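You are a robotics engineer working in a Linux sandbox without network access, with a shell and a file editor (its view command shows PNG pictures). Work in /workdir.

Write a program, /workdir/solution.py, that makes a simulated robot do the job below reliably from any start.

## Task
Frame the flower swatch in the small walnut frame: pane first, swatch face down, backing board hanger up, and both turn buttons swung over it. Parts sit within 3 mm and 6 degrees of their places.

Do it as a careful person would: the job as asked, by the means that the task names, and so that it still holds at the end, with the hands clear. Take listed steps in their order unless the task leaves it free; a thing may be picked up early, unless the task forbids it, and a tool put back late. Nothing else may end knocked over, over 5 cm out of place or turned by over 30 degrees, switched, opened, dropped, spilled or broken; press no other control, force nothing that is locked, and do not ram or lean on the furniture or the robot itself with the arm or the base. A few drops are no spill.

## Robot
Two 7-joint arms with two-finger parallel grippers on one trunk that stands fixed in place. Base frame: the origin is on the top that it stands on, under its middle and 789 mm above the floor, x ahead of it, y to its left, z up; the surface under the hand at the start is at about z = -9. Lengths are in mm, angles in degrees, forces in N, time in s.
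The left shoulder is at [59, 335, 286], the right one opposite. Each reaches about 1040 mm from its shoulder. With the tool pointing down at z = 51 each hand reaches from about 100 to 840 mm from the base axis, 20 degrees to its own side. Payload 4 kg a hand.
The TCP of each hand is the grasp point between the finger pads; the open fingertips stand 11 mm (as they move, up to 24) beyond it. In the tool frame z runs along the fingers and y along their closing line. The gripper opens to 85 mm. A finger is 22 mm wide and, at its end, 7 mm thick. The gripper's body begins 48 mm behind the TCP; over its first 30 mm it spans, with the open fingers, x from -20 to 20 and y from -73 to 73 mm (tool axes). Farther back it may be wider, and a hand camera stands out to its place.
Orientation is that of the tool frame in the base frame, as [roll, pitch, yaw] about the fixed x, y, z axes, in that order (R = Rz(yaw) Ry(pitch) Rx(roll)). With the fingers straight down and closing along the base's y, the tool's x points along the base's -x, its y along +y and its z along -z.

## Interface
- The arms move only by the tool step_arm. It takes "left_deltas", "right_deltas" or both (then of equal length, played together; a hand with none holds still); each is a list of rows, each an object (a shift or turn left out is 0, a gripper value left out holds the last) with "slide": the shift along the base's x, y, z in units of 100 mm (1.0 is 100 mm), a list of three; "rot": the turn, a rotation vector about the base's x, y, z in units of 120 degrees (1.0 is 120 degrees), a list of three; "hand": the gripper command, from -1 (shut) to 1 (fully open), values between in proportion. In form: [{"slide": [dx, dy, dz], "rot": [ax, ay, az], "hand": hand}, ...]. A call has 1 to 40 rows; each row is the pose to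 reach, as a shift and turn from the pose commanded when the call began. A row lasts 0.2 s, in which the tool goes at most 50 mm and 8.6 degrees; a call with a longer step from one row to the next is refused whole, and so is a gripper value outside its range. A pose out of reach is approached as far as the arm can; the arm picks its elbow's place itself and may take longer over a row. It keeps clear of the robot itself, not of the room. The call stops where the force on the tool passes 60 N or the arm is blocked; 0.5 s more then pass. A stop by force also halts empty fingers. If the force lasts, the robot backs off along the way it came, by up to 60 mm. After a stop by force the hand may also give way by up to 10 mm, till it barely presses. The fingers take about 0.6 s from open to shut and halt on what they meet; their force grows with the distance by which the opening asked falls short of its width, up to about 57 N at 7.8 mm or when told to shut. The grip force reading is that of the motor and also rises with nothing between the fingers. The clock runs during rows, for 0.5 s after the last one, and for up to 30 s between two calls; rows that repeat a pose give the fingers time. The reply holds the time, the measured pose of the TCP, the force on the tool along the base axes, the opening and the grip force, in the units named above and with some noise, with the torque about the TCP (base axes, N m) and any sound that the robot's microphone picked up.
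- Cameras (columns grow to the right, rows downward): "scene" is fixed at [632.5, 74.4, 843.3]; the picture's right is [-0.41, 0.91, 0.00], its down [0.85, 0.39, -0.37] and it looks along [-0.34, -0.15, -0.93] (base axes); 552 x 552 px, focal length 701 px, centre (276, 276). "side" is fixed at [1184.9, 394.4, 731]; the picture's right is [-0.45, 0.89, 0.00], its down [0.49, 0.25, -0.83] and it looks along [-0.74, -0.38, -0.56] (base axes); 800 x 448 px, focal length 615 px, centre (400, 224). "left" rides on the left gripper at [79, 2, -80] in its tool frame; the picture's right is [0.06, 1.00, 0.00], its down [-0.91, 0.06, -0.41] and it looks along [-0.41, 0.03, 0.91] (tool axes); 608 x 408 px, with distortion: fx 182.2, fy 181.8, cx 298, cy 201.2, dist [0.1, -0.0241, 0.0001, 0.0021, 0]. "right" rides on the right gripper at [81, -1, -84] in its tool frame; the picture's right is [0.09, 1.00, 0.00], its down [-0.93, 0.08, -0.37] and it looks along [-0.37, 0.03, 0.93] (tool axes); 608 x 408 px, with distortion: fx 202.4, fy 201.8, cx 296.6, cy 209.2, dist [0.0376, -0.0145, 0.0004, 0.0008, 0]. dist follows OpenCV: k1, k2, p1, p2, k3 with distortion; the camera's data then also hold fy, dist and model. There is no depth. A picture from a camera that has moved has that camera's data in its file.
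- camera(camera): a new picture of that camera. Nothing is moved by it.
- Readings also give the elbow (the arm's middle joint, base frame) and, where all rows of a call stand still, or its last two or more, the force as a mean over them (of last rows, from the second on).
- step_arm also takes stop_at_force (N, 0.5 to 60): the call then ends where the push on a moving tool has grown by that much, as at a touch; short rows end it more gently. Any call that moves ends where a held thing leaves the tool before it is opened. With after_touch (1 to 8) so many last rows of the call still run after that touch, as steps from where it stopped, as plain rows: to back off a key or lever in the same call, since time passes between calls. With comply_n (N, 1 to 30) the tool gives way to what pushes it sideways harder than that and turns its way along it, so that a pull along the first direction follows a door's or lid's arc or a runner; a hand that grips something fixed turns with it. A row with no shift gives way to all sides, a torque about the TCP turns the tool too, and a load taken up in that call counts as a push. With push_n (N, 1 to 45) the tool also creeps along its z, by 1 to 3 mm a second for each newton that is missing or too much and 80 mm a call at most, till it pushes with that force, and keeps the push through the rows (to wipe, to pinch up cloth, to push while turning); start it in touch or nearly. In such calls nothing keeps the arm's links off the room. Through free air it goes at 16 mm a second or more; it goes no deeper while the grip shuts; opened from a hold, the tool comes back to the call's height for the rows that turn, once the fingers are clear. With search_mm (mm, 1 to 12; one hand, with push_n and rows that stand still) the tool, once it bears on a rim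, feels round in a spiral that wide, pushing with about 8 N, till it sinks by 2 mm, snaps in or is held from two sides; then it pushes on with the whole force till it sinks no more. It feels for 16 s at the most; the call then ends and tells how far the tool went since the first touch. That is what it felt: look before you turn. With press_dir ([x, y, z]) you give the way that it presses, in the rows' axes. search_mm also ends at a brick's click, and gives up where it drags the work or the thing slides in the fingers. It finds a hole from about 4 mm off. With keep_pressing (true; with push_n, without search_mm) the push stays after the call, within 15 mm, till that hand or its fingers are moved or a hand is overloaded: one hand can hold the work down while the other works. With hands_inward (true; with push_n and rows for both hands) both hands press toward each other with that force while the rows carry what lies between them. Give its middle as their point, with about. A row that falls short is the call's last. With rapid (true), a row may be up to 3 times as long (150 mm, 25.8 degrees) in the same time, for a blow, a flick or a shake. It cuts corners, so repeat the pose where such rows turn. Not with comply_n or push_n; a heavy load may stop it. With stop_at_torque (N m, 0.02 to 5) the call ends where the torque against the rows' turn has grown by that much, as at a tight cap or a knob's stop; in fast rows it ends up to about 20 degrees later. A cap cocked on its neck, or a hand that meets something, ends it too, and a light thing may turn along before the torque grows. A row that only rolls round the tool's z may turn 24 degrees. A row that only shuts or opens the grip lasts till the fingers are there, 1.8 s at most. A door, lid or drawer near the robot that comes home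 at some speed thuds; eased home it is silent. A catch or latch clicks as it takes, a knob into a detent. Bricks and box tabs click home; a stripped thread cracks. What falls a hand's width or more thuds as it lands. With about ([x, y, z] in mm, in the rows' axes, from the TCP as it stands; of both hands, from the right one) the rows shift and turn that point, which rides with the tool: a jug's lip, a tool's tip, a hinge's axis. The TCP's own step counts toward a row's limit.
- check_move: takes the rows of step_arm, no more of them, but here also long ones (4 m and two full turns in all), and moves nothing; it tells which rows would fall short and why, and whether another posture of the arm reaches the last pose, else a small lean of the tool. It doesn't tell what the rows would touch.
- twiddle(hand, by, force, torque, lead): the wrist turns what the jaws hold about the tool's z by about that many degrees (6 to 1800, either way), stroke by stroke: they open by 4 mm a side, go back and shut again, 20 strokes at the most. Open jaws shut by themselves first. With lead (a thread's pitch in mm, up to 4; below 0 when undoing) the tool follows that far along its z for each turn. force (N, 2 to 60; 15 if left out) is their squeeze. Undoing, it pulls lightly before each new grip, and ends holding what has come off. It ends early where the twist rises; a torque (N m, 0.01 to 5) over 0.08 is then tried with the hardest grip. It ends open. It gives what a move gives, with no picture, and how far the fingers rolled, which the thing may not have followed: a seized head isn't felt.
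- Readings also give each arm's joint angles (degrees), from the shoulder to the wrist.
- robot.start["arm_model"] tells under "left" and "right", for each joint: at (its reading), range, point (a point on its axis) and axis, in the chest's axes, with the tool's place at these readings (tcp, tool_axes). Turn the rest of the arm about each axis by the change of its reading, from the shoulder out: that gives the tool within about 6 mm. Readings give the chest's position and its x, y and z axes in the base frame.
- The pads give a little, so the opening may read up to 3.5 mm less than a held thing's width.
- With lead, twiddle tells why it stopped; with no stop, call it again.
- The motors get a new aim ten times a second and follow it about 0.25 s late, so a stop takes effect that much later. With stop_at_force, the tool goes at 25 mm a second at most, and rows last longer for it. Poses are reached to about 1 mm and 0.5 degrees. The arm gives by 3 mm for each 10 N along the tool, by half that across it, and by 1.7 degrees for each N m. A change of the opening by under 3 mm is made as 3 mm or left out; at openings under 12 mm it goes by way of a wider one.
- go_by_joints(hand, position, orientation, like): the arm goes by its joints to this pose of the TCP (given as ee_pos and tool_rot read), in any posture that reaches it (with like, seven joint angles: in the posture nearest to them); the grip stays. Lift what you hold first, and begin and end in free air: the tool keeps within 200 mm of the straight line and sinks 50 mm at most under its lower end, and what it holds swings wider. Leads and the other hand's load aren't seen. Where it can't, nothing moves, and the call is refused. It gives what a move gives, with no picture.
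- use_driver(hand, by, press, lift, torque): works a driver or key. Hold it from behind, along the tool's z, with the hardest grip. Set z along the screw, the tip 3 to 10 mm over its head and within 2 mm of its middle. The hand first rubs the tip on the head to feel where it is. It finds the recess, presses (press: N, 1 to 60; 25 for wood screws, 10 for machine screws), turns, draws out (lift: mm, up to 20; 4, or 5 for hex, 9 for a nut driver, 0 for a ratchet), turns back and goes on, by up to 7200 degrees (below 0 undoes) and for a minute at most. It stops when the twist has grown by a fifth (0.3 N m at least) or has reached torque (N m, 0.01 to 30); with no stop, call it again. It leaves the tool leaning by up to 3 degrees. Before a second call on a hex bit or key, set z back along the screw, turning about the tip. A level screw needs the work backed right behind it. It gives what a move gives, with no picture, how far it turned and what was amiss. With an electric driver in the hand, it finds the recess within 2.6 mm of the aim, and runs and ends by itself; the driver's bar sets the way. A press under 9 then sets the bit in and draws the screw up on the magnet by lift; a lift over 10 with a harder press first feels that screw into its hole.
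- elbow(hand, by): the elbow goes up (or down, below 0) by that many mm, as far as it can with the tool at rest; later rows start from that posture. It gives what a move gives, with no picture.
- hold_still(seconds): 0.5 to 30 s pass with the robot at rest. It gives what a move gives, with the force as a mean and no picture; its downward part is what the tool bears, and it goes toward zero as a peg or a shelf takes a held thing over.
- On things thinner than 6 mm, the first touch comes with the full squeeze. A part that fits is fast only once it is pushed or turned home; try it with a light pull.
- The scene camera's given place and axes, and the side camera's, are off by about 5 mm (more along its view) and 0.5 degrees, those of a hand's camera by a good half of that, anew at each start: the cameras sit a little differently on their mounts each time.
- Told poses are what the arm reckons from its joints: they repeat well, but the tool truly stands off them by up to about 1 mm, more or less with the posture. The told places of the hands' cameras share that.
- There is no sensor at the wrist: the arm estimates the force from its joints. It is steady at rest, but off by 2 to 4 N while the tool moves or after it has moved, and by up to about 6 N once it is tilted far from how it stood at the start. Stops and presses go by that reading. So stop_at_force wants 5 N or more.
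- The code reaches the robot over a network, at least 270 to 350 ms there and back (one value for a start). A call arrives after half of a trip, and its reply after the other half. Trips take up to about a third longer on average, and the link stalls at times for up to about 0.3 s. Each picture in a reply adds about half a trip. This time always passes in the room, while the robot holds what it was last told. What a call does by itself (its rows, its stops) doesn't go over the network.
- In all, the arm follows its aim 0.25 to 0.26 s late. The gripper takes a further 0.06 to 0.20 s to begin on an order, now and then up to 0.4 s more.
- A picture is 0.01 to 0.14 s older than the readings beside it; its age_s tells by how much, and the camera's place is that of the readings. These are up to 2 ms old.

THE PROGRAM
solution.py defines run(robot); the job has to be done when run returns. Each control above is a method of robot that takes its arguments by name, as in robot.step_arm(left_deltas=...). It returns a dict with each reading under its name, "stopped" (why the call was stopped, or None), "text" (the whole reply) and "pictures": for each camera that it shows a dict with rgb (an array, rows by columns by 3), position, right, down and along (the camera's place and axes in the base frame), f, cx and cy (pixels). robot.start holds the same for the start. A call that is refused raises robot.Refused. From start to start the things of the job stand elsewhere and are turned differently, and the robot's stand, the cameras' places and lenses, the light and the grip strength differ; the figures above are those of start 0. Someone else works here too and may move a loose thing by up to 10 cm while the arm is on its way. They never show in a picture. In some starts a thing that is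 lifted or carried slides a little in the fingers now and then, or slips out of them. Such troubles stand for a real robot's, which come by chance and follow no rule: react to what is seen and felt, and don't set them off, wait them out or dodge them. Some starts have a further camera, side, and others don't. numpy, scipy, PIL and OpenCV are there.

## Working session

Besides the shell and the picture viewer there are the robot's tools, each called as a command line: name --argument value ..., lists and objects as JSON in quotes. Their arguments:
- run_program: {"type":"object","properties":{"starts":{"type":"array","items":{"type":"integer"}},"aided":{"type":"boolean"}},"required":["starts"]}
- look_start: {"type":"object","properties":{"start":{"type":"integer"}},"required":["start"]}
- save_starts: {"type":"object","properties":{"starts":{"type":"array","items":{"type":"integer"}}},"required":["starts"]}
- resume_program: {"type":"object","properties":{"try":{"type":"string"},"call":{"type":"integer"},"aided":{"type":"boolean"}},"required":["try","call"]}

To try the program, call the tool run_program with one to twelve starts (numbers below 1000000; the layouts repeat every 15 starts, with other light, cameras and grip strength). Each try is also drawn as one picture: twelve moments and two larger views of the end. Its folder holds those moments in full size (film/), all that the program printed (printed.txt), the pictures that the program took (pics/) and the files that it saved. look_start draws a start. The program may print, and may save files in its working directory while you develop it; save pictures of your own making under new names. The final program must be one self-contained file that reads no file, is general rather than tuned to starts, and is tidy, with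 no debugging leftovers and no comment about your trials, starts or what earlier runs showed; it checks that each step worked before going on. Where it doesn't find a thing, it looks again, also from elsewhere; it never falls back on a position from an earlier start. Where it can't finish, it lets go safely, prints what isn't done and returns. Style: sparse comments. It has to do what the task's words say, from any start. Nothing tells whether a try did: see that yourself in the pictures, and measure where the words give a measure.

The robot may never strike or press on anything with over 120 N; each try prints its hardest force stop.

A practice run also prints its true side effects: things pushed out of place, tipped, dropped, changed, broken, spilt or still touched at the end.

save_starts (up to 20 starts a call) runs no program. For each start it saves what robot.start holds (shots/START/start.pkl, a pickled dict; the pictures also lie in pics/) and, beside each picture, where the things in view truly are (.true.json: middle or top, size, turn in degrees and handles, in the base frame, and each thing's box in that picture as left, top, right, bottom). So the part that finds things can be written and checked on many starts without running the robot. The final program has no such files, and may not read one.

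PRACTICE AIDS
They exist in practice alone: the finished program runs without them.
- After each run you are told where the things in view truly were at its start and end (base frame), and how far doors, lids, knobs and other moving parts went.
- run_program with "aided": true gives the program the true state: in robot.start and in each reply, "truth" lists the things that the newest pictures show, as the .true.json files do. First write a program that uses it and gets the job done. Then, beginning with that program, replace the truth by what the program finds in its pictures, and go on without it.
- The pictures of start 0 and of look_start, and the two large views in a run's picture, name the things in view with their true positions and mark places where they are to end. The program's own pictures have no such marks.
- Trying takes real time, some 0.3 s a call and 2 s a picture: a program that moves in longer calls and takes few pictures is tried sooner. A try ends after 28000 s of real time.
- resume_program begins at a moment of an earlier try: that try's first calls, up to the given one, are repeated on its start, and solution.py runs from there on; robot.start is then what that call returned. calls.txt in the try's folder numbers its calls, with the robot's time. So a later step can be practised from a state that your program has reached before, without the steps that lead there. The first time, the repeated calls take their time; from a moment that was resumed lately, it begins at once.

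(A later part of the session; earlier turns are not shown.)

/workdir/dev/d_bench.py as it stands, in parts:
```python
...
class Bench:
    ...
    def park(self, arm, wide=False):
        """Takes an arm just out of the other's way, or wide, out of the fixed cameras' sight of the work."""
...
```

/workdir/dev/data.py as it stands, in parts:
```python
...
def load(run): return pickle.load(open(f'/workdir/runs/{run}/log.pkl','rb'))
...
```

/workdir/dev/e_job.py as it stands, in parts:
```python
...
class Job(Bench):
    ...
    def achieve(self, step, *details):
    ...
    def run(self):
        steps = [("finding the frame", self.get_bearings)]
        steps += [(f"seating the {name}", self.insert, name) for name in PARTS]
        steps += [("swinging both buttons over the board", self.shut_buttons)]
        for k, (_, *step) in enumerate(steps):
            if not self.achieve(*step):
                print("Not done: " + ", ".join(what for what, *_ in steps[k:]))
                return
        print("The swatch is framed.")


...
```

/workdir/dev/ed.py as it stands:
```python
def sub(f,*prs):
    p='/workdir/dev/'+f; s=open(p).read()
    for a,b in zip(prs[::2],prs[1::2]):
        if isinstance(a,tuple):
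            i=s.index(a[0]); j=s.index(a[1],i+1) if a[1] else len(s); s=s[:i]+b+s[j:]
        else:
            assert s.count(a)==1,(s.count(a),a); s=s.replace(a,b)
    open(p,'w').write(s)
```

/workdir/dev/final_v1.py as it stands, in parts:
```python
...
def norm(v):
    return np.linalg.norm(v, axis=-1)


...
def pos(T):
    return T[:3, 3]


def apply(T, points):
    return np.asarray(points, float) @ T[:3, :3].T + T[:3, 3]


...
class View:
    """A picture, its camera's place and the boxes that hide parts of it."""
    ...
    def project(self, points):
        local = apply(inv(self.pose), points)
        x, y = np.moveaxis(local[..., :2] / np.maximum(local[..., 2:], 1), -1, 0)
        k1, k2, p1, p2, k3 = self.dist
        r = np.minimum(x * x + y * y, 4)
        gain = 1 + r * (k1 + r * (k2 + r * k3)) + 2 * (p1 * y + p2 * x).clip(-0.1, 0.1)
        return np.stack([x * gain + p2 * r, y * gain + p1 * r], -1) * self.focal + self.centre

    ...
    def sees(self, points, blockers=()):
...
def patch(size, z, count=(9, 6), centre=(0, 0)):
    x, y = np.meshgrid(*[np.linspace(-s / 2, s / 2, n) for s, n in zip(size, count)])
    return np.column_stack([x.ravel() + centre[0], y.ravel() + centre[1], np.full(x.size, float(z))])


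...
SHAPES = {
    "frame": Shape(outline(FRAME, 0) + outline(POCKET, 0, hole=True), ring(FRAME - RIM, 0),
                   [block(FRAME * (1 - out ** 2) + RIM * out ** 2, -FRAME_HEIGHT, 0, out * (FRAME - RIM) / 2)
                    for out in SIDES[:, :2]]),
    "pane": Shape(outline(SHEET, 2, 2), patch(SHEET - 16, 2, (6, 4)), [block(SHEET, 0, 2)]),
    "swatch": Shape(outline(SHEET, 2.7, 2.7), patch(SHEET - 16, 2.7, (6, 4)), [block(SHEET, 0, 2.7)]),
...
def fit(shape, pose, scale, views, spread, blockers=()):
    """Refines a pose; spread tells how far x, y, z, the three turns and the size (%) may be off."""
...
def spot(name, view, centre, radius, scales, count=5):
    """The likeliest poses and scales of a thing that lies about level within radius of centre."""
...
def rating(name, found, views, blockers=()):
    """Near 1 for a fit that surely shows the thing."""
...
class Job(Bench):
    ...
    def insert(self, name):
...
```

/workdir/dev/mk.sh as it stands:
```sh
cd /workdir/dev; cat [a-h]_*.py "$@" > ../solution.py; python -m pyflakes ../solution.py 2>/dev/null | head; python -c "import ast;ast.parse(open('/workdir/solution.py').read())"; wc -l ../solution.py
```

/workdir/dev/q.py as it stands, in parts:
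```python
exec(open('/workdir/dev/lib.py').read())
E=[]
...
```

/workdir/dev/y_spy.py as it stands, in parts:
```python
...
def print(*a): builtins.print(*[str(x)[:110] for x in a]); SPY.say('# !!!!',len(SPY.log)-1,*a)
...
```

View /workdir/runs/017_start105/film.png

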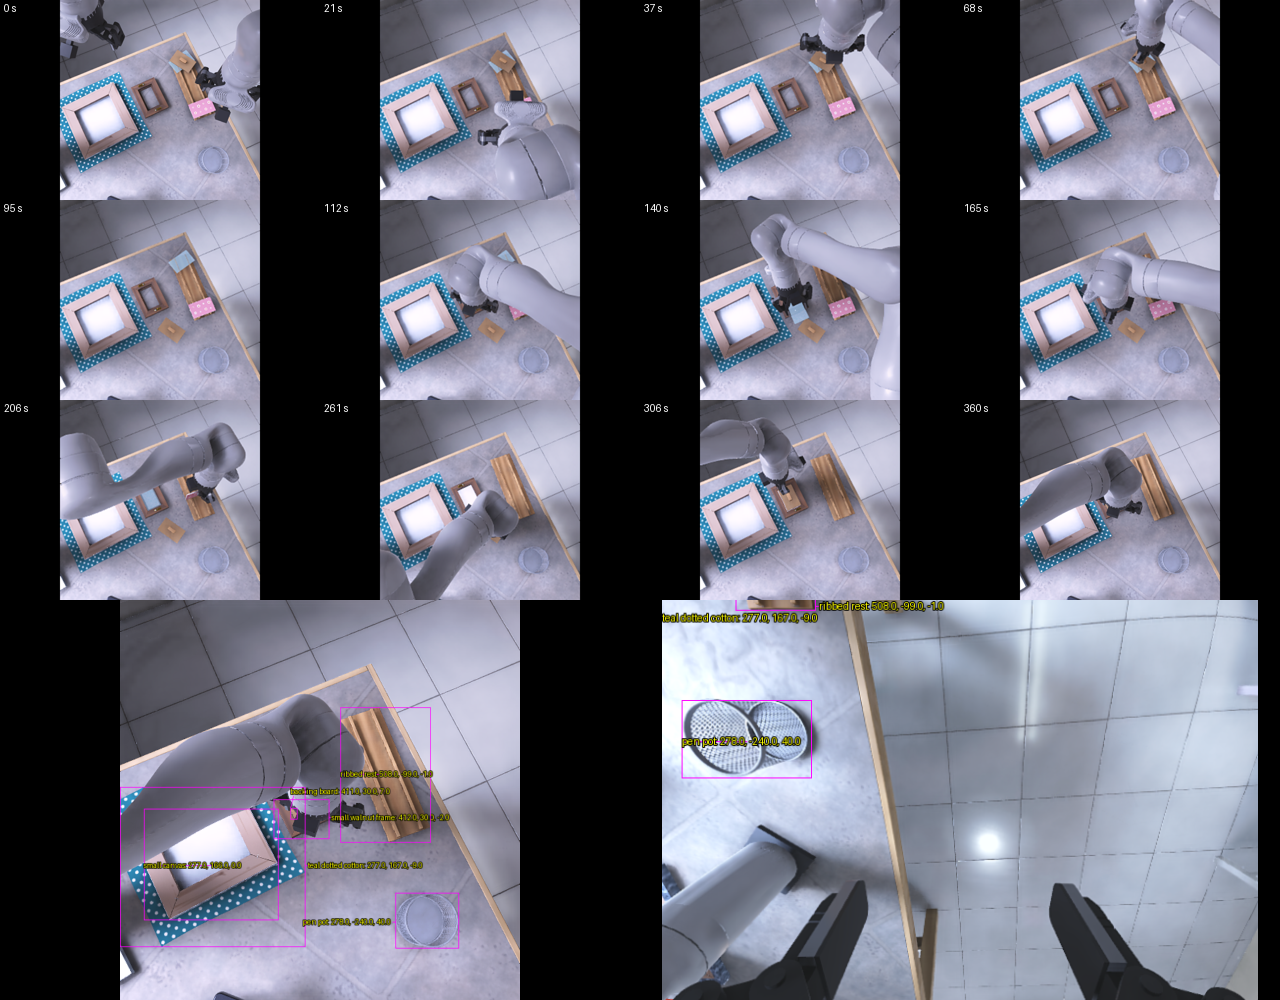

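```bash
cd /workdir/dev && cat ../runs/017_start105/pics/225_left.json | head -40; cat > strip.py <<'EOF'
import sys,glob,json,os,numpy as np,cv2
sys.path.insert(0,'/workdir/dev')
import importlib.util
spec=importlib.util.spec_from_file_location('s','/workdir/dev/final_v1.py'); S=importlib.util.module_from_spec(spec); spec.loader.exec_module(S)
rows=[]
NC=14
for d in sorted(sum([glob.glob('../runs/'+p) for p in sys.argv[1:]],[])):
    pics=[]
    for j in sorted(glob.glob(d+'/pics/*.json'),key=lambda s:int(os.path.basename(s).split('_')[0])):
        if 'true' in j or not ('left' in j or 'right' in j): continue
        p=json.load(open(j)); p['rgb']=cv2.imread(j[:-5]+'.png')[...,::-1]; p['n']=os.path.basename(j)[:-5]; pics.append(p)
    V=[S.View(p) for p in pics]
    a,b=V[-2:]
    mid=(S.pos(a.pose)+S.pos(b.pose))/2
    best=None
    for z in (4,12):
      for pose,scale in S.spot('frame',a,np.array([*mid[:2],z]),160,[0.93,0.99,1.05],3):
        f=S.fit(S.SHAPES['frame'],pose,scale,[a,b],[4,4,8,0,0,4,4]); r=S.rating('frame',f,[a,b])
        if best is None or r>best[0]: best=(r,f)
    F=best[1].pose
    g=S.apply(F,S.patch((110,150),0,(88,120))[:,[1,0,2]]).reshape(120,88,3)
    tiles=[]
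    for k in range(9,len(V)-1):
        v,w=V[k],V[k+1]
        e=S.pos(v.pose)-S.pos(F)
        if abs(S.norm(S.pos(v.pose)-S.pos(w.pose))-90)<3 and v.sees(S.apply(F,S.patch((80,50),0,(2,2)))).all() and S.norm(e[:2])<210:
            px=v.project(g).astype(np.float32)
            t=cv2.remap(np.ascontiguousarray(pics[k]['rgb'][...,::-1]),px,None,cv2.INTER_LINEAR)
            cv2.putText(t,pics[k]['n'][:3],(2,10),0,.35,(0,255,255),1); tiles.append(t)
    if len(tiles)>NC: tiles=[tiles[int(round(i))] for i in np.linspace(0,len(tiles)-1,NC)]
    lab=np.zeros((120,50,3),np.uint8); cv2.putText(lab,d.split('start')[-1],(2,60),0,.45,(255,255,255),1)
    rows.append(np.hstack([lab]+tiles+[np.zeros((120,88,3),np.uint8)]*(NC-len(tiles))))
cv2.imwrite('/tmp/s.png',np.vstack(rows))
EOF
python3 strip.py '017_*'
```

```text
{"position": [450.2, 69.7, 176.8], "right": [-0.0777, -0.9968, 0.0186], "down": [-0.86, 0.0765, 0.5045], "along": [-0.5044, 0.0231, -0.8631], "f": 178.9, "cx": 308.5, "cy": 201.1, "fy": 179.2, "dist": [0.0748, -0.0097, 0.0017, 0.0002, 0], "model": "radial", "age_s": 0.038}
```

View /tmp/s.png

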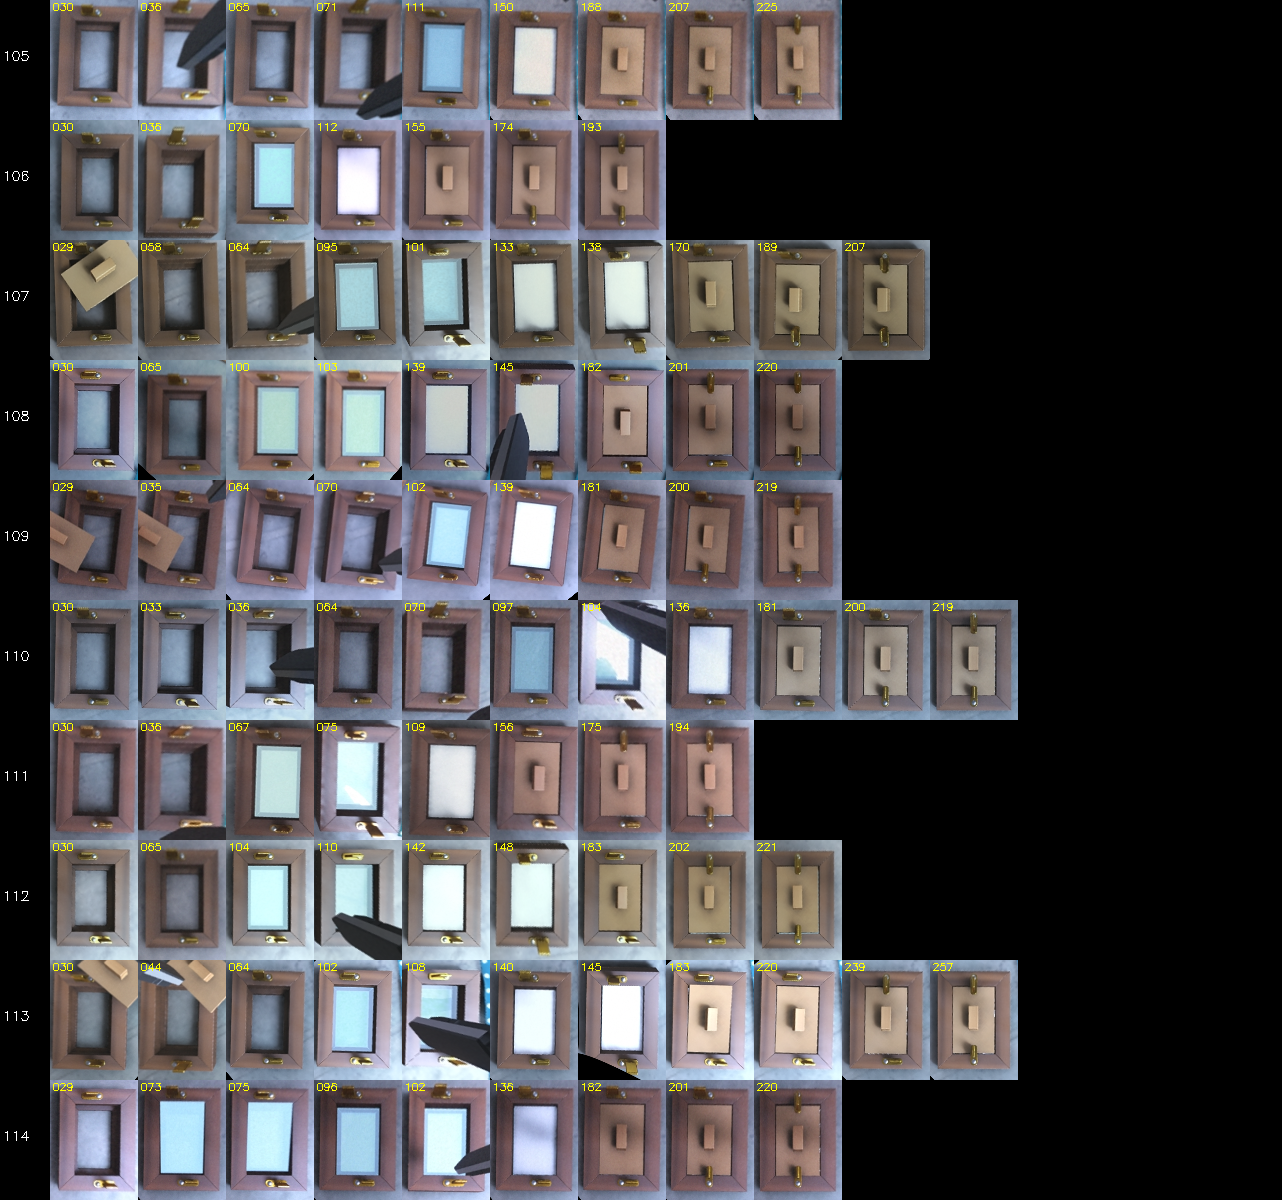

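```bash
cd /workdir/dev && python3 - <<'EOF'
from ed import sub
sub('e_job.py','''        for k, (_, *step) in enumerate(steps):
            if not self.achieve(*step):
                print("Not done: " + ", ".join(what for what, *_ in steps[k:]))
                return
        print("The swatch is framed.")
''','''        while steps and self.achieve(*steps[0][1:]):
            del steps[0]
        for arm in self.arms:
            with contextlib.suppress(Trouble):
                self.park(arm)
        print("Not done: " + ", ".join(what for what, *_ in steps) if steps else "The swatch is framed.")
''')
EOF
cat y_spy.py; cat sm.sh; sh mk.sh y_spy.py
```

```text
import pickle,time,builtins,traceback
NAMES=dict(frame='small walnut frame',pane='acrylic pane',swatch='flower swatch',board='backing board',rest='ribbed rest')
np.set_printoptions(precision=1,suppress=True,linewidth=200)
class Spy:
    def __init__(s,r):
        s.r=r; s.start=r.start; s.Refused=r.Refused; s.T={}; s.log=[]; s.f=open('trace.txt','w'); s.last={}; s.upd(r.start); s.stack=['']; s.job=None
    def upd(s,rep):
        for t in rep.get('truth') or []:
            o=s.T.get(t['name']); s.T[t['name']]=t
            if o and any(o.get(k)!=t.get(k) for k in('centre','yaw','foot_top_z')) and 'button' not in t['name']: s.say('      ~',t['name'].split()[-1],t['centre'],t.get('yaw'),t.get('tilt'),t.get('foot_top_z'))
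        s.last.update({k:v for k,v in rep.items() if k not in('pictures','truth')})
    def say(s,*a): builtins.print(*a,file=s.f,flush=True)
    def __getattr__(s,n):
        def call(**kw):
            try: rep=getattr(s.r,n)(**kw)
            except s.Refused as e: s.say('  ',n,'REFUSED',e); raise
            h='left' if 'left_deltas' in kw else 'right'; tag='/'.join(s.stack[-2:])
            extra=[l[:200] for l in rep['text'].split('\n') if not l.startswith(('left_','right_','time_s','chest','stops so')) and 'joints allow' not in l]
            if n=='step_arm': s.say('  ',s.stack[-1],h[0],len(kw[h+'_deltas']),'t',rep['time_s'],rep[h+'_ee_pos'],'F',rep[h+'_force'],'o',rep[h+'_opening'],rep[h+'_grasp_force'],np.round(rep[h+'_joint angles']).astype(int),*extra)
            elif n!='camera': s.say('  ',n,h[0],len(kw.get(h+'_deltas',[])),*extra)
            s.upd(rep)
            if n=='camera': s.say('   pic',len(s.log),kw['camera'],tag); s.log.append(dict(tag=tag,cam=kw['camera'],pic=rep['pictures'][kw['camera']],last=dict(s.last),truth=dict(s.T),known={k:tuple(v) for k,v in s.job.known.items()},scale=s.job.scale,table=s.job.table,tall=s.job.tall))
            return rep
        return call
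def err(n,P,H=None):
    t=SPY.T.get(NAMES[n])
    if not t: return pos(P)
    s=(SPY.T[NAMES['frame']]['size'][0]+SPY.T[NAMES['frame']]['size'][1])/221.8; h={'frame':-13.7,'pane':2,'swatch':2.7,'board':14.1,'rest':-t['size'][2]/s}[n]*s
    e=apply(P,Z*h/2)-[*t['centre'][:2],(t['centre'][2]+sum(t['foot_top_z']))/3]
    if H is not None: e=apply(turn(-Z*yaw_of(H)),e)
    return f"err{e} yaw{wrap(yaw_of(P)-t['yaw'],180):.1f} tilt{tilt_of(P):.1f}/{t['tilt']}"
def spy(name,after=None):
    f=getattr(Job,name)
    def g(self,*a,**k):
        SPY.stack.append(name+''.join(':'+x for x in a if isinstance(x,str) and x in NAMES))
        try: r=f(self,*a,**k)
        finally: tag=SPY.stack.pop()
        if after:
            try: SPY.say('#',len(SPY.log)-1,tag,*after(self,r,*a))
            except Exception as e: SPY.say('# spy',repr(e))
        return r
    setattr(Job,name,g)
def _find(j,r,n):
    o=[f'sup{j.known[n].support:.2f} s{j.known[n].scale:.3f}',err(n,r)]
    if n=='frame': o+=[np.round(j.buttons),[t['now'] for t in SPY.T.values() if 'button' in t['name']]]
    if n in PARTS and gap(r,j.seat(n))[0]<40: p=inv(j.seat(n))@r; o+=['REL',pos(p),f'{wrap(yaw_of(p),180):.1f} {tilt_of(p):.1f}']
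    return o
def _pinched(j,r,arm,*a):
    t=SPY.T.get(NAMES['swatch'])
    return [arm.opening,t and apply(inv(arm.pose),t['centre'])-Z*(tip_reach(3)+j.width/2)]
spy('find',_find); spy('survey',lambda j,r,n:[list(j.known)]); spy('map_tall_things',lambda j,r:[len(j.tall)])
spy('approach',lambda j,r,arm,n,*a:[arm.name]); spy('in_hand',lambda j,r,arm,n,*a:[err(n,r,arm.pose)])
spy('frame_in',lambda j,r,*a:[f"sup{r.support:.2f}",err('frame',r.pose,j.working.pose)])
spy('take',lambda j,r,*a:[f'cost{r[1].cost:.1f} lean{180-tilt_of(r[1].pose):.0f} floor{r[1].on_floor} w{r[1].width:.1f} o{j.hold[1]} sq{r[1].squeeze:.1f}',apply(r[1].pose,Z*tip_reach(r[1].width))])
spy('refresh_rest',lambda j,r,s:[f"sup{j.known['rest'].support:.2f}",err('rest',j.known['rest'].pose,j.known['rest'].pose)])
spy('scoop_up',lambda j,r,arm,s:[s.slope,s.side,round(s.depth,1),round(s.offset,1),s.lean,arm.name]); spy('pinched',_pinched)
for n in('nudge','lay_in','drop_in','set_down','back_off'): spy(n,lambda *a:[])
spy('swing_button',lambda j,r,*e:[e,np.round(j.buttons),[t['now'] for t in SPY.T.values() if 'button' in t['name']]])
def print(*a): builtins.print(*[str(x)[:110] for x in a]); SPY.say('# !!!!',len(SPY.log)-1,*a)
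def run(robot):
    global SPY
    SPY=Spy(robot); j=SPY.job=Job(SPY)
    try: variant(j); j.run()
    except Exception: builtins.print(traceback.format_exc()[-700:])
    finally: pickle.dump(SPY.log,open('log.pkl','wb')); SPY.say('# end',SPY.last['time_s'])
def variant(j): pass
# usage: sm.sh runprefix pattern
for d in /workdir/runs/$1*; do echo "== ${d##*/}"; grep '^#' $d/trace.txt | grep -E "$2" | cut -c3-${3:-150}; done
1470 ../solution.py
```

run_program --starts '[115,116,117,118,119,120,121,122,123,124,125,126]' --aided true

```text
start 115: the program ran to its end; ended at 362 s after 188 calls; force stops 0; side effects: none; picture: runs/018_start115/film.png
truly, at the start (base frame, mm): small walnut frame middle [341.0, -26.0, 5.0], turned 33.0 degrees; acrylic pane middle [466.0, -104.0, 15.0], turned 118.0 degrees; flower swatch middle [308.0, -184.0, 15.0], turned 117.0 degrees; backing board middle [431.0, -151.0, 22.0], turned 47.0 degrees; right turn button middle [382.0, 13.0, 17.0], turned to 0.0 degrees (shut 90.0, open 0.0); ribbed rest middle [386.0, -144.0, 6.0], turned 27.0 degrees; left turn button middle [301.0, -65.0, 17.0], turned to 0.0 degrees (shut 90.0, open 0.0); small canvas middle [189.0, 157.0, 6.0], turned 35.0 degrees; teal dotted cotton middle [189.0, 157.0, -1.0], its own corners [[154.0, -34.0, -1.0], [377.0, 120.0, -1.0], [225.0, 344.0, -1.0], [2.0, 191.0, -1.0]], 100% lying open
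truly, at the end (base frame, mm): small walnut frame middle [345.0, -27.0, 5.0], turned 38.0 degrees; acrylic pane middle [345.0, -28.0, 4.0], turned -142.0 degrees; flower swatch middle [345.0, -27.0, 6.0], turned -142.0 degrees; backing board middle [345.0, -27.0, 15.0], turned 37.0 degrees; small canvas middle [189.0, 157.0, 6.0], turned 35.0 degrees; teal dotted cotton middle [189.0, 157.0, -1.0], its own corners [[154.0, -34.0, -1.0], [377.0, 120.0, -1.0], [225.0, 344.0, -1.0], [2.0, 191.0, -1.0]], 100% lying open; sponge middle [127.0, 440.0, 15.0]; ribbed rest middle [384.0, -146.0, 6.0], turned 27.0 degrees; right turn button middle [379.0, 1.0, 17.0], turned to 86.4 degrees (shut 90.0, open 0.0)
truly, parts that move: right turn button turns from 90 (shut) to 0 (open) degrees: 0 at the start, 0 to 86.4 on the way, 86.4 at the end; left turn button turns from 90 (shut) to 0 (open) degrees: 0 at the start, 0 to 88.5 on the way, 88.5 at the end
The swatch is framed.

start 116: the program ran to its end; ended at 459 s after 254 calls; force stops 0; side effects: none; picture: runs/018_start116/film.png
truly, at the start (base frame, mm): small walnut frame middle [389.0, 51.0, 5.0], turned 53.0 degrees; acrylic pane middle [503.0, -55.0, 17.0], turned -57.0 degrees; flower swatch middle [361.0, -154.0, 17.0], turned 126.0 degrees; backing board middle [407.0, 19.0, 18.0], turned -104.0 degrees; ribbed rest middle [430.0, -103.0, 7.0], turned 36.0 degrees; right turn button middle [411.0, 97.0, 16.0], turned to 0.0 degrees (shut 90.0, open 0.0); left turn button middle [367.0, 5.0, 16.0], turned to 0.0 degrees (shut 90.0, open 0.0); pen pot middle [229.0, -254.0, 48.0], turned -73.0 degrees; small canvas middle [229.0, 187.0, 8.0], turned 40.0 degrees; teal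 dotted cotton middle [229.0, 187.0, -1.0], its own corners [[211.0, -6.0, -1.0], [420.0, 166.0, -1.0], [249.0, 377.0, -1.0], [40.0, 205.0, 0.0]], 100% lying open
truly, at the end (base frame, mm): small walnut frame middle [385.0, 54.0, 5.0], turned 53.0 degrees; acrylic pane middle [385.0, 54.0, 4.0], turned 52.0 degrees; flower swatch middle [385.0, 54.0, 6.0], turned 52.0 degrees; backing board middle [384.0, 55.0, 14.0], turned -127.0 degrees; sponge middle [171.0, 467.0, 15.0]; pen pot middle [229.0, -254.0, 48.0], turned -73.0 degrees; small canvas middle [229.0, 187.0, 8.0], turned 40.0 degrees; teal dotted cotton middle [229.0, 187.0, -1.0], its own corners [[211.0, -6.0, -1.0], [420.0, 166.0, -1.0], [249.0, 377.0, -1.0], [40.0, 205.0, 0.0]], 100% lying open
truly, parts that move: right turn button turns from 90 (shut) to 0 (open) degrees: 0 at the start, 0 to 88.2 on the way, 88.2 at the end; left turn button turns from 90 (shut) to 0 (open) degrees: 0 at the start, 0 to 91.3 on the way, 91.3 at the end
The swatch is framed.

start 117: the program ran to its end; ended at 405 s after 202 calls; force stops 0; side effects: none; picture: runs/018_start117/film.png
truly, at the start (base frame, mm): small walnut frame middle [357.0, -200.0, -3.0], turned 12.0 degrees; acrylic pane middle [420.0, -307.0, 8.0], turned -88.0 degrees; flower swatch middle [231.0, -334.0, 9.0], turned 98.0 degrees; backing board middle [294.0, -170.0, 11.0], turned 93.0 degrees; right turn button middle [407.0, -180.0, 8.0], turned to 0.0 degrees (shut 90.0, open 0.0); left turn button middle [307.0, -221.0, 8.0], turned to 0.0 degrees (shut 90.0, open 0.0); small canvas middle [260.0, 18.0, -1.0], turned 14.0 degrees; teal dotted cotton middle [260.0, 19.0, -10.0], its own corners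 [[158.0, -146.0, -10.0], [421.0, -84.0, -10.0], [361.0, 180.0, -10.0], [97.0, 118.0, -9.0]], 100% lying open; ribbed rest middle [325.0, -322.0, -1.0], turned 8.0 degrees
truly, at the end (base frame, mm): small walnut frame middle [354.0, -201.0, -3.0], turned 14.0 degrees; acrylic pane middle [354.0, -201.0, -5.0], turned 14.0 degrees; flower swatch middle [354.0, -200.0, -2.0], turned -166.0 degrees; backing board middle [354.0, -201.0, 6.0], turned 15.0 degrees; sponge middle [298.0, 302.0, 6.0]; ribbed rest middle [325.0, -321.0, -1.0], turned 8.0 degrees
truly, parts that move: right turn button turns from 90 (shut) to 0 (open) degrees: 0 at the start, 0 to 89.3 on the way, 89.3 at the end; left turn button turns from 90 (shut) to 0 (open) degrees: 0 at the start, 0 to 89 on the way, 89 at the end
The swatch is framed.

start 118: the program ran to its end; ended at 572 s after 287 calls; force stops 0; side effects: none; picture: runs/018_start118/film.png
truly, at the start (base frame, mm): small walnut frame middle [308.0, -204.0, 5.0], turned -22.0 degrees; acrylic pane middle [362.0, -340.0, 15.0], turned -111.0 degrees; flower swatch middle [189.0, -321.0, 15.0], turned 84.0 degrees; backing board middle [312.0, -285.0, 20.0], turned -38.0 degrees; ribbed rest middle [276.0, -331.0, 6.0], turned -6.0 degrees; right turn button middle [357.0, -213.0, 15.0], turned to 0.0 degrees (shut 90.0, open 0.0); small canvas middle [283.0, 20.0, 6.0], turned 6.0 degrees; teal dotted cotton middle [284.0, 20.0, -1.0], its own corners [[161.0, -130.0, -1.0], [430.0, -103.0, -1.0], [405.0, 167.0, -1.0], [136.0, 140.0, -1.0]], 100% lying open; sponge middle [392.0, 222.0, 15.0]; left turn button middle [258.0, -194.0, 15.0], turned to 0.0 degrees (shut 90.0, open 0.0)
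truly, at the end (base frame, mm): small walnut frame middle [317.0, -185.0, 5.0], turned -28.0 degrees; acrylic pane middle [317.0, -184.0, 3.0], turned -28.0 degrees; flower swatch middle [317.0, -184.0, 5.0], turned 152.0 degrees; backing board middle [317.0, -184.0, 13.0], turned -28.0 degrees; sponge middle [392.0, 222.0, 15.0]; ribbed rest middle [269.0, -330.0, 6.0], turned -6.0 degrees; small canvas middle [283.0, 20.0, 6.0], turned 6.0 degrees
truly, parts that move: right turn button turns from 90 (shut) to 0 (open) degrees: 0 at the start, 0 to 88.9 on the way, 88.9 at the end; left turn button turns from 90 (shut) to 0 (open) degrees: 0 at the start, 0 to 88.3 on the way, 88.3 at the end
The swatch is framed.

start 119: the program ran to its end; ended at 508 s after 235 calls; force stops 0; side effects: none; picture: runs/018_start119/film.png
truly, at the start (base frame, mm): small walnut frame middle [204.0, -288.0, 0.0], turned -18.0 degrees; acrylic pane middle [362.0, -455.0, 9.0], turned 104.0 degrees; flower swatch middle [172.0, -457.0, 10.0], turned 92.0 degrees; backing board middle [234.0, -207.0, 14.0], turned 27.0 degrees; pen pot middle [431.0, -66.0, 42.0], turned 136.0 degrees; ribbed rest middle [266.0, -453.0, 1.0], turned 2.0 degrees; glue bottle middle [406.0, -299.0, 80.0], turned 126.0 degrees; sponge middle [404.0, 142.0, 9.0]; teal dotted cotton middle [294.0, -104.0, -7.0], its own corners [[155.0, -241.0, -7.0], [426.0, -242.0, -7.0], [429.0, 29.0, -7.0], [159.0, 31.0, -7.0]], 100% lying open; small canvas middle [250.0, -67.0, 1.0], turned -1.0 degrees; right turn button middle [255.0, -294.0, 10.0], turned to 0.0 degrees (shut 90.0, open 0.0)
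truly, at the end (base frame, mm): small walnut frame middle [230.0, -285.0, 0.0], turned -9.0 degrees; acrylic pane middle [230.0, -286.0, -2.0], turned 171.0 degrees; flower swatch middle [230.0, -286.0, 0.0], turned 171.0 degrees; backing board middle [229.0, -286.0, 8.0], turned -9.0 degrees; sponge middle [404.0, 142.0, 9.0]; ribbed rest middle [265.0, -454.0, 1.0], turned 2.0 degrees
truly, parts that move: right turn button turns from 90 (shut) to 0 (open) degrees: 0 at the start, 0 to 87.9 on the way, 87.9 at the end; left turn button turns from 90 (shut) to 0 (open) degrees: 0 at the start, 0 to 89.2 on the way, 89.2 at the end
Trying again: stopped in row 2 (left hand): the held thing left the tool; the commanded pose is now the measur
The swatch is framed.

start 120: the program ran to its end; ended at 415 s after 219 calls; force stops 0; side effects: none; picture: runs/018_start120/film.png
truly, at the start (base frame, mm): small walnut frame middle [413.0, 30.0, -2.0], turned -134.0 degrees; acrylic pane middle [581.0, -33.0, 7.0], turned -33.0 degrees; flower swatch middle [440.0, -157.0, 8.0], turned 131.0 degrees; backing board middle [582.0, -38.0, 15.0], turned 75.0 degrees; pen pot middle [277.0, -240.0, 40.0], turned 163.0 degrees; ribbed rest middle [508.0, -98.0, -1.0], turned 41.0 degrees; left turn button middle [443.0, 75.0, 9.0], turned to 0.0 degrees (shut 90.0, open 0.0); right turn button middle [384.0, -15.0, 9.0], turned to 0.0 degrees (shut 90.0, open 0.0); small canvas middle [277.0, 166.0, 0.0], turned 48.0 degrees; teal dotted cotton middle [277.0, 167.0, -9.0], its own corners [[287.0, -27.0, -9.0], [469.0, 173.0, -9.0], [269.0, 357.0, -9.0], [87.0, 157.0, -8.0]], 100% lying open
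truly, at the end (base frame, mm): small walnut frame middle [413.0, 33.0, -2.0], turned -133.0 degrees; acrylic pane middle [413.0, 33.0, -4.0], turned 47.0 degrees; flower swatch middle [412.0, 33.0, -2.0], turned -133.0 degrees; backing board middle [413.0, 33.0, 7.0], turned 47.0 degrees; pen pot middle [277.0, -240.0, 40.0], turned 163.0 degrees; small canvas middle [277.0, 166.0, 0.0], turned 48.0 degrees; teal dotted cotton middle [277.0, 167.0, -9.0], its own corners [[287.0, -27.0, -9.0], [469.0, 173.0, -9.0], [269.0, 357.0, -9.0], [87.0, 157.0, -8.0]], 100% lying open; sponge middle [188.0, 390.0, 7.0]; left turn button middle [441.0, 64.0, 9.0], turned to 89.3 degrees (shut 90.0, open 0.0); right turn button middle [384.0, 2.0, 9.0], turned to 89.4 degrees (shut 90.0, open 0.0)
truly, parts that move: left turn button turns from 90 (shut) to 0 (open) degrees: 0 at the start, 0 to 89.4 on the way, 89.3 at the end; right turn button turns from 90 (shut) to 0 (open) degrees: 0 at the start, 0 to 89.4 on the way, 89.4 at the end
Trying again: stopped in row 14 (left hand): the held thing left the tool; the commanded pose is now the measu
The swatch is framed.

start 121: the program ran to its end; ended at 341 s after 181 calls; force stops 0; side effects: none; picture: runs/018_start121/film.png
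truly, at the start (base frame, mm): small walnut frame middle [399.0, -21.0, 1.0], turned -127.0 degrees; acrylic pane middle [553.0, -7.0, 11.0], turned -25.0 degrees; flower swatch middle [456.0, -144.0, 12.0], turned 146.0 degrees; backing board middle [346.0, 70.0, 2.0], turned 46.0 degrees; left turn button middle [423.0, 28.0, 13.0], turned to 0.0 degrees (shut 90.0, open 0.0); ribbed rest middle [502.0, -76.0, 2.0], turned 56.0 degrees; pen pot middle [285.0, -262.0, 44.0], turned -125.0 degrees; small canvas middle [259.0, 178.0, 3.0], turned 52.0 degrees; right turn button middle [375.0, -70.0, 13.0], turned to 0.0 degrees (shut 90.0, open 0.0); teal dotted cotton middle [259.0, 179.0, -5.0], its own corners [[283.0, -14.0, -5.0], [449.0, 199.0, -5.0], [237.0, 368.0, -5.0], [70.0, 155.0, -5.0]], 100% lying open
truly, at the end (base frame, mm): small walnut frame middle [400.0, -19.0, 1.0], turned -125.0 degrees; acrylic pane middle [400.0, -18.0, 0.0], turned 55.0 degrees; flower swatch middle [400.0, -19.0, 2.0], turned -125.0 degrees; backing board middle [400.0, -18.0, 11.0], turned 55.0 degrees; pen pot middle [285.0, -262.0, 44.0], turned -125.0 degrees; small canvas middle [259.0, 178.0, 3.0], turned 52.0 degrees; teal dotted cotton middle [259.0, 179.0, -5.0], its own corners [[283.0, -14.0, -5.0], [449.0, 199.0, -5.0], [237.0, 368.0, -5.0], [70.0, 155.0, -4.0]], 100% lying open; left turn button middle [425.0, 17.0, 13.0], turned to 89.4 degrees (shut 90.0, open 0.0); sponge middle [130.0, 443.0, 11.0]
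truly, parts that move: left turn button turns from 90 (shut) to 0 (open) degrees: 0 at the start, 0 to 89.4 on the way, 89.4 at the end; right turn button turns from 90 (shut) to 0 (open) degrees: 0 at the start, 0 to 88.7 on the way, 88.7 at the end
The swatch is framed.

start 122: the program ran to its end; ended at 1033 s after 519 calls; force stops 0; side effects: none; picture: runs/018_start122/film.png
truly, at the start (base frame, mm): small walnut frame middle [385.0, -15.0, 7.0], turned 39.0 degrees; acrylic pane middle [494.0, -95.0, 18.0], turned -48.0 degrees; flower swatch middle [341.0, -183.0, 19.0], turned 120.0 degrees; backing board middle [358.0, -21.0, 22.0], turned -19.0 degrees; right turn button middle [421.0, 27.0, 19.0], turned to 0.0 degrees (shut 90.0, open 0.0); left turn button middle [350.0, -57.0, 19.0], turned to 0.0 degrees (shut 90.0, open 0.0); ribbed rest middle [419.0, -137.0, 9.0], turned 30.0 degrees; small canvas middle [202.0, 159.0, 8.0], turned 34.0 degrees; teal dotted cotton middle [203.0, 160.0, 0.0], its own corners [[165.0, -31.0, 0.0], [390.0, 120.0, 0.0], [240.0, 346.0, 0.0], [15.0, 195.0, 1.0]], 100% lying open
truly, at the end (base frame, mm): small walnut frame middle [387.0, -16.0, 7.0], turned 39.0 degrees; flower swatch middle [387.0, -16.0, 8.0], turned 38.0 degrees; backing board middle [237.0, -97.0, 7.0], turned -18.0 degrees; sponge middle [196.0, 437.0, 16.0]; small canvas middle [202.0, 159.0, 8.0], turned 34.0 degrees; teal dotted cotton middle [203.0, 160.0, 0.0], its own corners [[165.0, -31.0, 0.0], [390.0, 120.0, 0.0], [240.0, 346.0, 0.0], [15.0, 195.0, 1.0]], 100% lying open; right turn button middle [423.0, 26.0, 19.0], turned to 0.0 degrees (shut 90.0, open 0.0); ribbed rest middle [420.0,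 -136.0, 9.0], turned 31.0 degrees
truly, parts that move: right turn button turns from 90 (shut) to 0 (open) degrees: 0 at the start, 0 to 0 on the way, 0 at the end; left turn button turns from 90 (shut) to 0 (open) degrees: 0 at the start, 0 to 0 on the way, 0 at the end
Trying again: the swatch was not found
Trying again: the swatch was not found
Trying again: the swatch was not found
Trying again: the swatch was not found
Trying again: the swatch was not found
Trying again: the swatch was not found
Trying again: the swatch was not found
Trying again: the swatch was not found
Trying again: the swatch was not found
Trying again: the swatch was not found
Trying again: the swatch was not found
Trying again: the swatch was not found
Trying again: the swatch was not found
Trying again: the swatch was not found
Trying again: the swatch was not found
Not done: seating the swatch, seating the board, swinging both buttons over the board

start 123: the program ran to its end; ended at 364 s after 187 calls; force stops 0; side effects: none; picture: runs/018_start123/film.png
truly, at the start (base frame, mm): small walnut frame middle [286.0, -50.0, 5.0], turned 63.0 degrees; acrylic pane middle [529.0, -29.0, 14.0], turned 127.0 degrees; flower swatch middle [377.0, -141.0, 15.0], turned 127.0 degrees; backing board middle [491.0, 18.0, 16.0], turned 37.0 degrees; right turn button middle [301.0, 4.0, 17.0], turned to 0.0 degrees (shut 90.0, open 0.0); ribbed rest middle [452.0, -84.0, 6.0], turned 37.0 degrees; small canvas middle [215.0, 177.0, 6.0], turned 46.0 degrees; teal dotted cotton middle [215.0, 178.0, -2.0], its own corners [[218.0, -16.0, -2.0], [406.0, 178.0, -2.0], [212.0, 368.0, -2.0], [24.0, 174.0, -1.0]], 100% lying open; pen pot middle [230.0, -286.0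, 47.0], turned -75.0 degrees; left turn button middle [271.0, -103.0, 17.0], turned to 0.0 degrees (shut 90.0, open 0.0)
truly, at the end (base frame, mm): small walnut frame middle [289.0, -52.0, 5.0], turned 61.0 degrees; acrylic pane middle [288.0, -52.0, 3.0], turned -120.0 degrees; flower swatch middle [289.0, -52.0, 6.0], turned 61.0 degrees; backing board middle [288.0, -52.0, 14.0], turned 61.0 degrees; pen pot middle [230.0, -286.0, 47.0], turned -75.0 degrees; small canvas middle [215.0, 177.0, 6.0], turned 46.0 degrees; teal dotted cotton middle [215.0, 178.0, -2.0], its own corners [[218.0, -16.0, -2.0], [406.0, 178.0, -2.0], [212.0, 368.0, -2.0], [24.0, 174.0, -1.0]], 100% lying open; sponge middle [125.0, 438.0, 14.0]
truly, parts that move: right turn button turns from 90 (shut) to 0 (open) degrees: 0 at the start, 0 to 89.9 on the way, 89.8 at the end; left turn button turns from 90 (shut) to 0 (open) degrees: 0 at the start, 0 to 91.4 on the way, 91.4 at the end
The swatch is framed.

start 124: the program ran to its end; ended at 828 s after 470 calls; force stops 0; side effects: none; picture: runs/018_start124/film.png
truly, at the start (base frame, mm): small walnut frame middle [357.0, -182.0, 3.0], turned 18.0 degrees; acrylic pane middle [378.0, -309.0, 15.0], turned 103.0 degrees; flower swatch middle [213.0, -302.0, 15.0], turned 88.0 degrees; backing board middle [378.0, -226.0, 18.0], turned 85.0 degrees; small canvas middle [262.0, 22.0, 5.0], turned 14.0 degrees; right turn button middle [401.0, -157.0, 14.0], turned to 0.0 degrees (shut 90.0, open 0.0); teal dotted cotton middle [263.0, 23.0, -3.0], its own corners [[162.0, -143.0, -3.0], [425.0, -80.0, -3.0], [363.0, 185.0, -3.0], [100.0, 121.0, -3.0]], 100% lying open; left turn button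 middle [312.0, -206.0, 14.0], turned to 0.0 degrees (shut 90.0, open 0.0); sponge middle [342.0, 243.0, 13.0]; ribbed rest middle [297.0, -305.0, 5.0], turned -2.0 degrees
truly, at the end (base frame, mm): small walnut frame middle [357.0, -183.0, 3.0], turned 18.0 degrees; acrylic pane middle [358.0, -182.0, 1.0], turned -162.0 degrees; flower swatch middle [358.0, -183.0, 4.0], turned 18.0 degrees; backing board middle [189.0, -196.0, 3.0], turned 90.0 degrees; sponge middle [342.0, 243.0, 13.0]; ribbed rest middle [296.0, -306.0, 5.0], turned -2.0 degrees
truly, parts that move: right turn button turns from 90 (shut) to 0 (open) degrees: 0 at the start, 0 to 0 on the way, 0 at the end; left turn button turns from 90 (shut) to 0 (open) degrees: 0 at the start, 0 to 0 on the way, 0 at the end
Trying again: stopped in row 14 (left hand): the held thing left the tool; the commanded pose is now the measu
Trying again: stopped in row 13 (left hand): the held thing left the tool; the commanded pose is now the measu
Trying again: the fingers did not close on the board
Trying again: the fingers did not close on the board
Trying again: the fingers did not close on the board
Trying again: the fingers did not close on the board
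Trying again: the fingers did not close on the board
Trying again: the fingers did not close on the board
Trying again: the fingers did not close on the board
Trying again: the fingers did not close on the board
Trying again: the fingers did not close on the board
Trying again: the fingers did not close on the board
Trying again: the fingers did not close on the board
Trying again: the fingers did not close on the board
Trying again: the fingers did not close on the board
Trying again: the fingers did not close on the board
Trying again: the fingers did not close on the board
Trying again: the fingers did not close on the board
Not done: seating the board, swinging both buttons over the board

start 125: the program ran to its end; ended at 497 s after 262 calls; force stops 0; side effects: none; picture: runs/018_start125/film.png
truly, at the start (base frame, mm): small walnut frame middle [359.0, -95.0, 6.0], turned 39.0 degrees; acrylic pane middle [496.0, -143.0, 15.0], turned 132.0 degrees; flower swatch middle [346.0, -237.0, 15.0], turned 122.0 degrees; backing board middle [420.0, -222.0, 22.0], turned -150.0 degrees; right turn button middle [394.0, -52.0, 18.0], turned to 0.0 degrees (shut 90.0, open 0.0); left turn button middle [323.0, -137.0, 18.0], turned to 0.0 degrees (shut 90.0, open 0.0); small canvas middle [255.0, 106.0, 8.0], turned 37.0 degrees; teal dotted cotton middle [255.0, 107.0, -1.0], its own corners [[228.0, -85.0, -1.0], [444.0, 77.0, -1.0], [282.0, 295.0, -1.0], [66.0, 133.0, 0.0]], 100% lying open; pen pot middle [248.0, -332.0, 48.0], turned 59.0 degrees; ribbed rest middle [424.0, -189.0, 6.0], turned 32.0 degrees
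truly, at the end (base frame, mm): small walnut frame middle [360.0, -96.0, 6.0], turned 39.0 degrees; acrylic pane middle [360.0, -95.0, 4.0], turned 40.0 degrees; flower swatch middle [360.0, -96.0, 7.0], turned 40.0 degrees; backing board middle [360.0, -96.0, 15.0], turned -141.0 degrees; pen pot middle [248.0, -332.0, 48.0], turned 59.0 degrees; small canvas middle [255.0, 106.0, 8.0], turned 37.0 degrees; teal dotted cotton middle [255.0, 107.0, -1.0], its own corners [[228.0, -85.0, -1.0], [444.0, 77.0, -1.0], [282.0, 295.0, -1.0], [66.0, 133.0, 0.0]], 100% lying open
truly, parts that move: right turn button turns from 90 (shut) to 0 (open) degrees: 0 at the start, 0 to 90.6 on the way, 90.3 at the end; left turn button turns from 90 (shut) to 0 (open) degrees: 0 at the start, 0 to 89.2 on the way, 89.2 at the end
Trying again: stopped in row 9 (left hand): the held thing left the tool; the commanded pose is now the measur
Trying again: stopped in row 5 (left hand): the held thing left the tool; the commanded pose is now the measur
The swatch is framed.

start 126: the program ran to its end; ended at 313 s after 159 calls; force stops 0; side effects: none; picture: runs/018_start126/film.png
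truly, at the start (base frame, mm): small walnut frame middle [373.0, -105.0, 5.0], turned 29.0 degrees; acrylic pane middle [457.0, -243.0, 17.0], turned 102.0 degrees; flower swatch middle [272.0, -273.0, 17.0], turned 100.0 degrees; backing board middle [200.0, -326.0, 6.0], turned 106.0 degrees; right turn button middle [416.0, -67.0, 18.0], turned to 0.0 degrees (shut 90.0, open 0.0); left turn button middle [329.0, -142.0, 18.0], turned to 0.0 degrees (shut 90.0, open 0.0); small canvas middle [245.0, 78.0, 7.0], turned 19.0 degrees; teal dotted cotton middle [246.0, 79.0, -1.0], its own corners [[159.0, -95.0, -1.0], [415.0, -10.0, -1.0], [331.0, 248.0, -1.0], [75.0, 163.0, -1.0]], 100% lying open; ribbed rest middle [362.0, -257.0, 7.0], turned 10.0 degrees
truly, at the end (base frame, mm): small walnut frame middle [374.0, -107.0, 5.0], turned 31.0 degrees; acrylic pane middle [375.0, -106.0, 4.0], turned 30.0 degrees; flower swatch middle [375.0, -107.0, 6.0], turned 31.0 degrees; backing board middle [375.0, -107.0, 15.0], turned 31.0 degrees; sponge middle [278.0, 386.0, 15.0]; ribbed rest middle [359.0, -258.0, 7.0], turned 10.0 degrees; small canvas middle [245.0, 78.0, 7.0], turned 19.0 degrees; teal dotted cotton middle [246.0, 79.0, -1.0], its own corners [[159.0, -95.0, -1.0], [415.0, -10.0, -1.0], [331.0, 248.0, -1.0], [75.0, 163.0, -1.0]], 100% lying open
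truly, parts that move: right turn button turns from 90 (shut) to 0 (open) degrees: 0 at the start, 0 to 89.9 on the way, 89.8 at the end; left turn button turns from 90 (shut) to 0 (open) degrees: 0 at the start, 0 to 88.9 on the way, 88.9 at the end
The swatch is framed.
```

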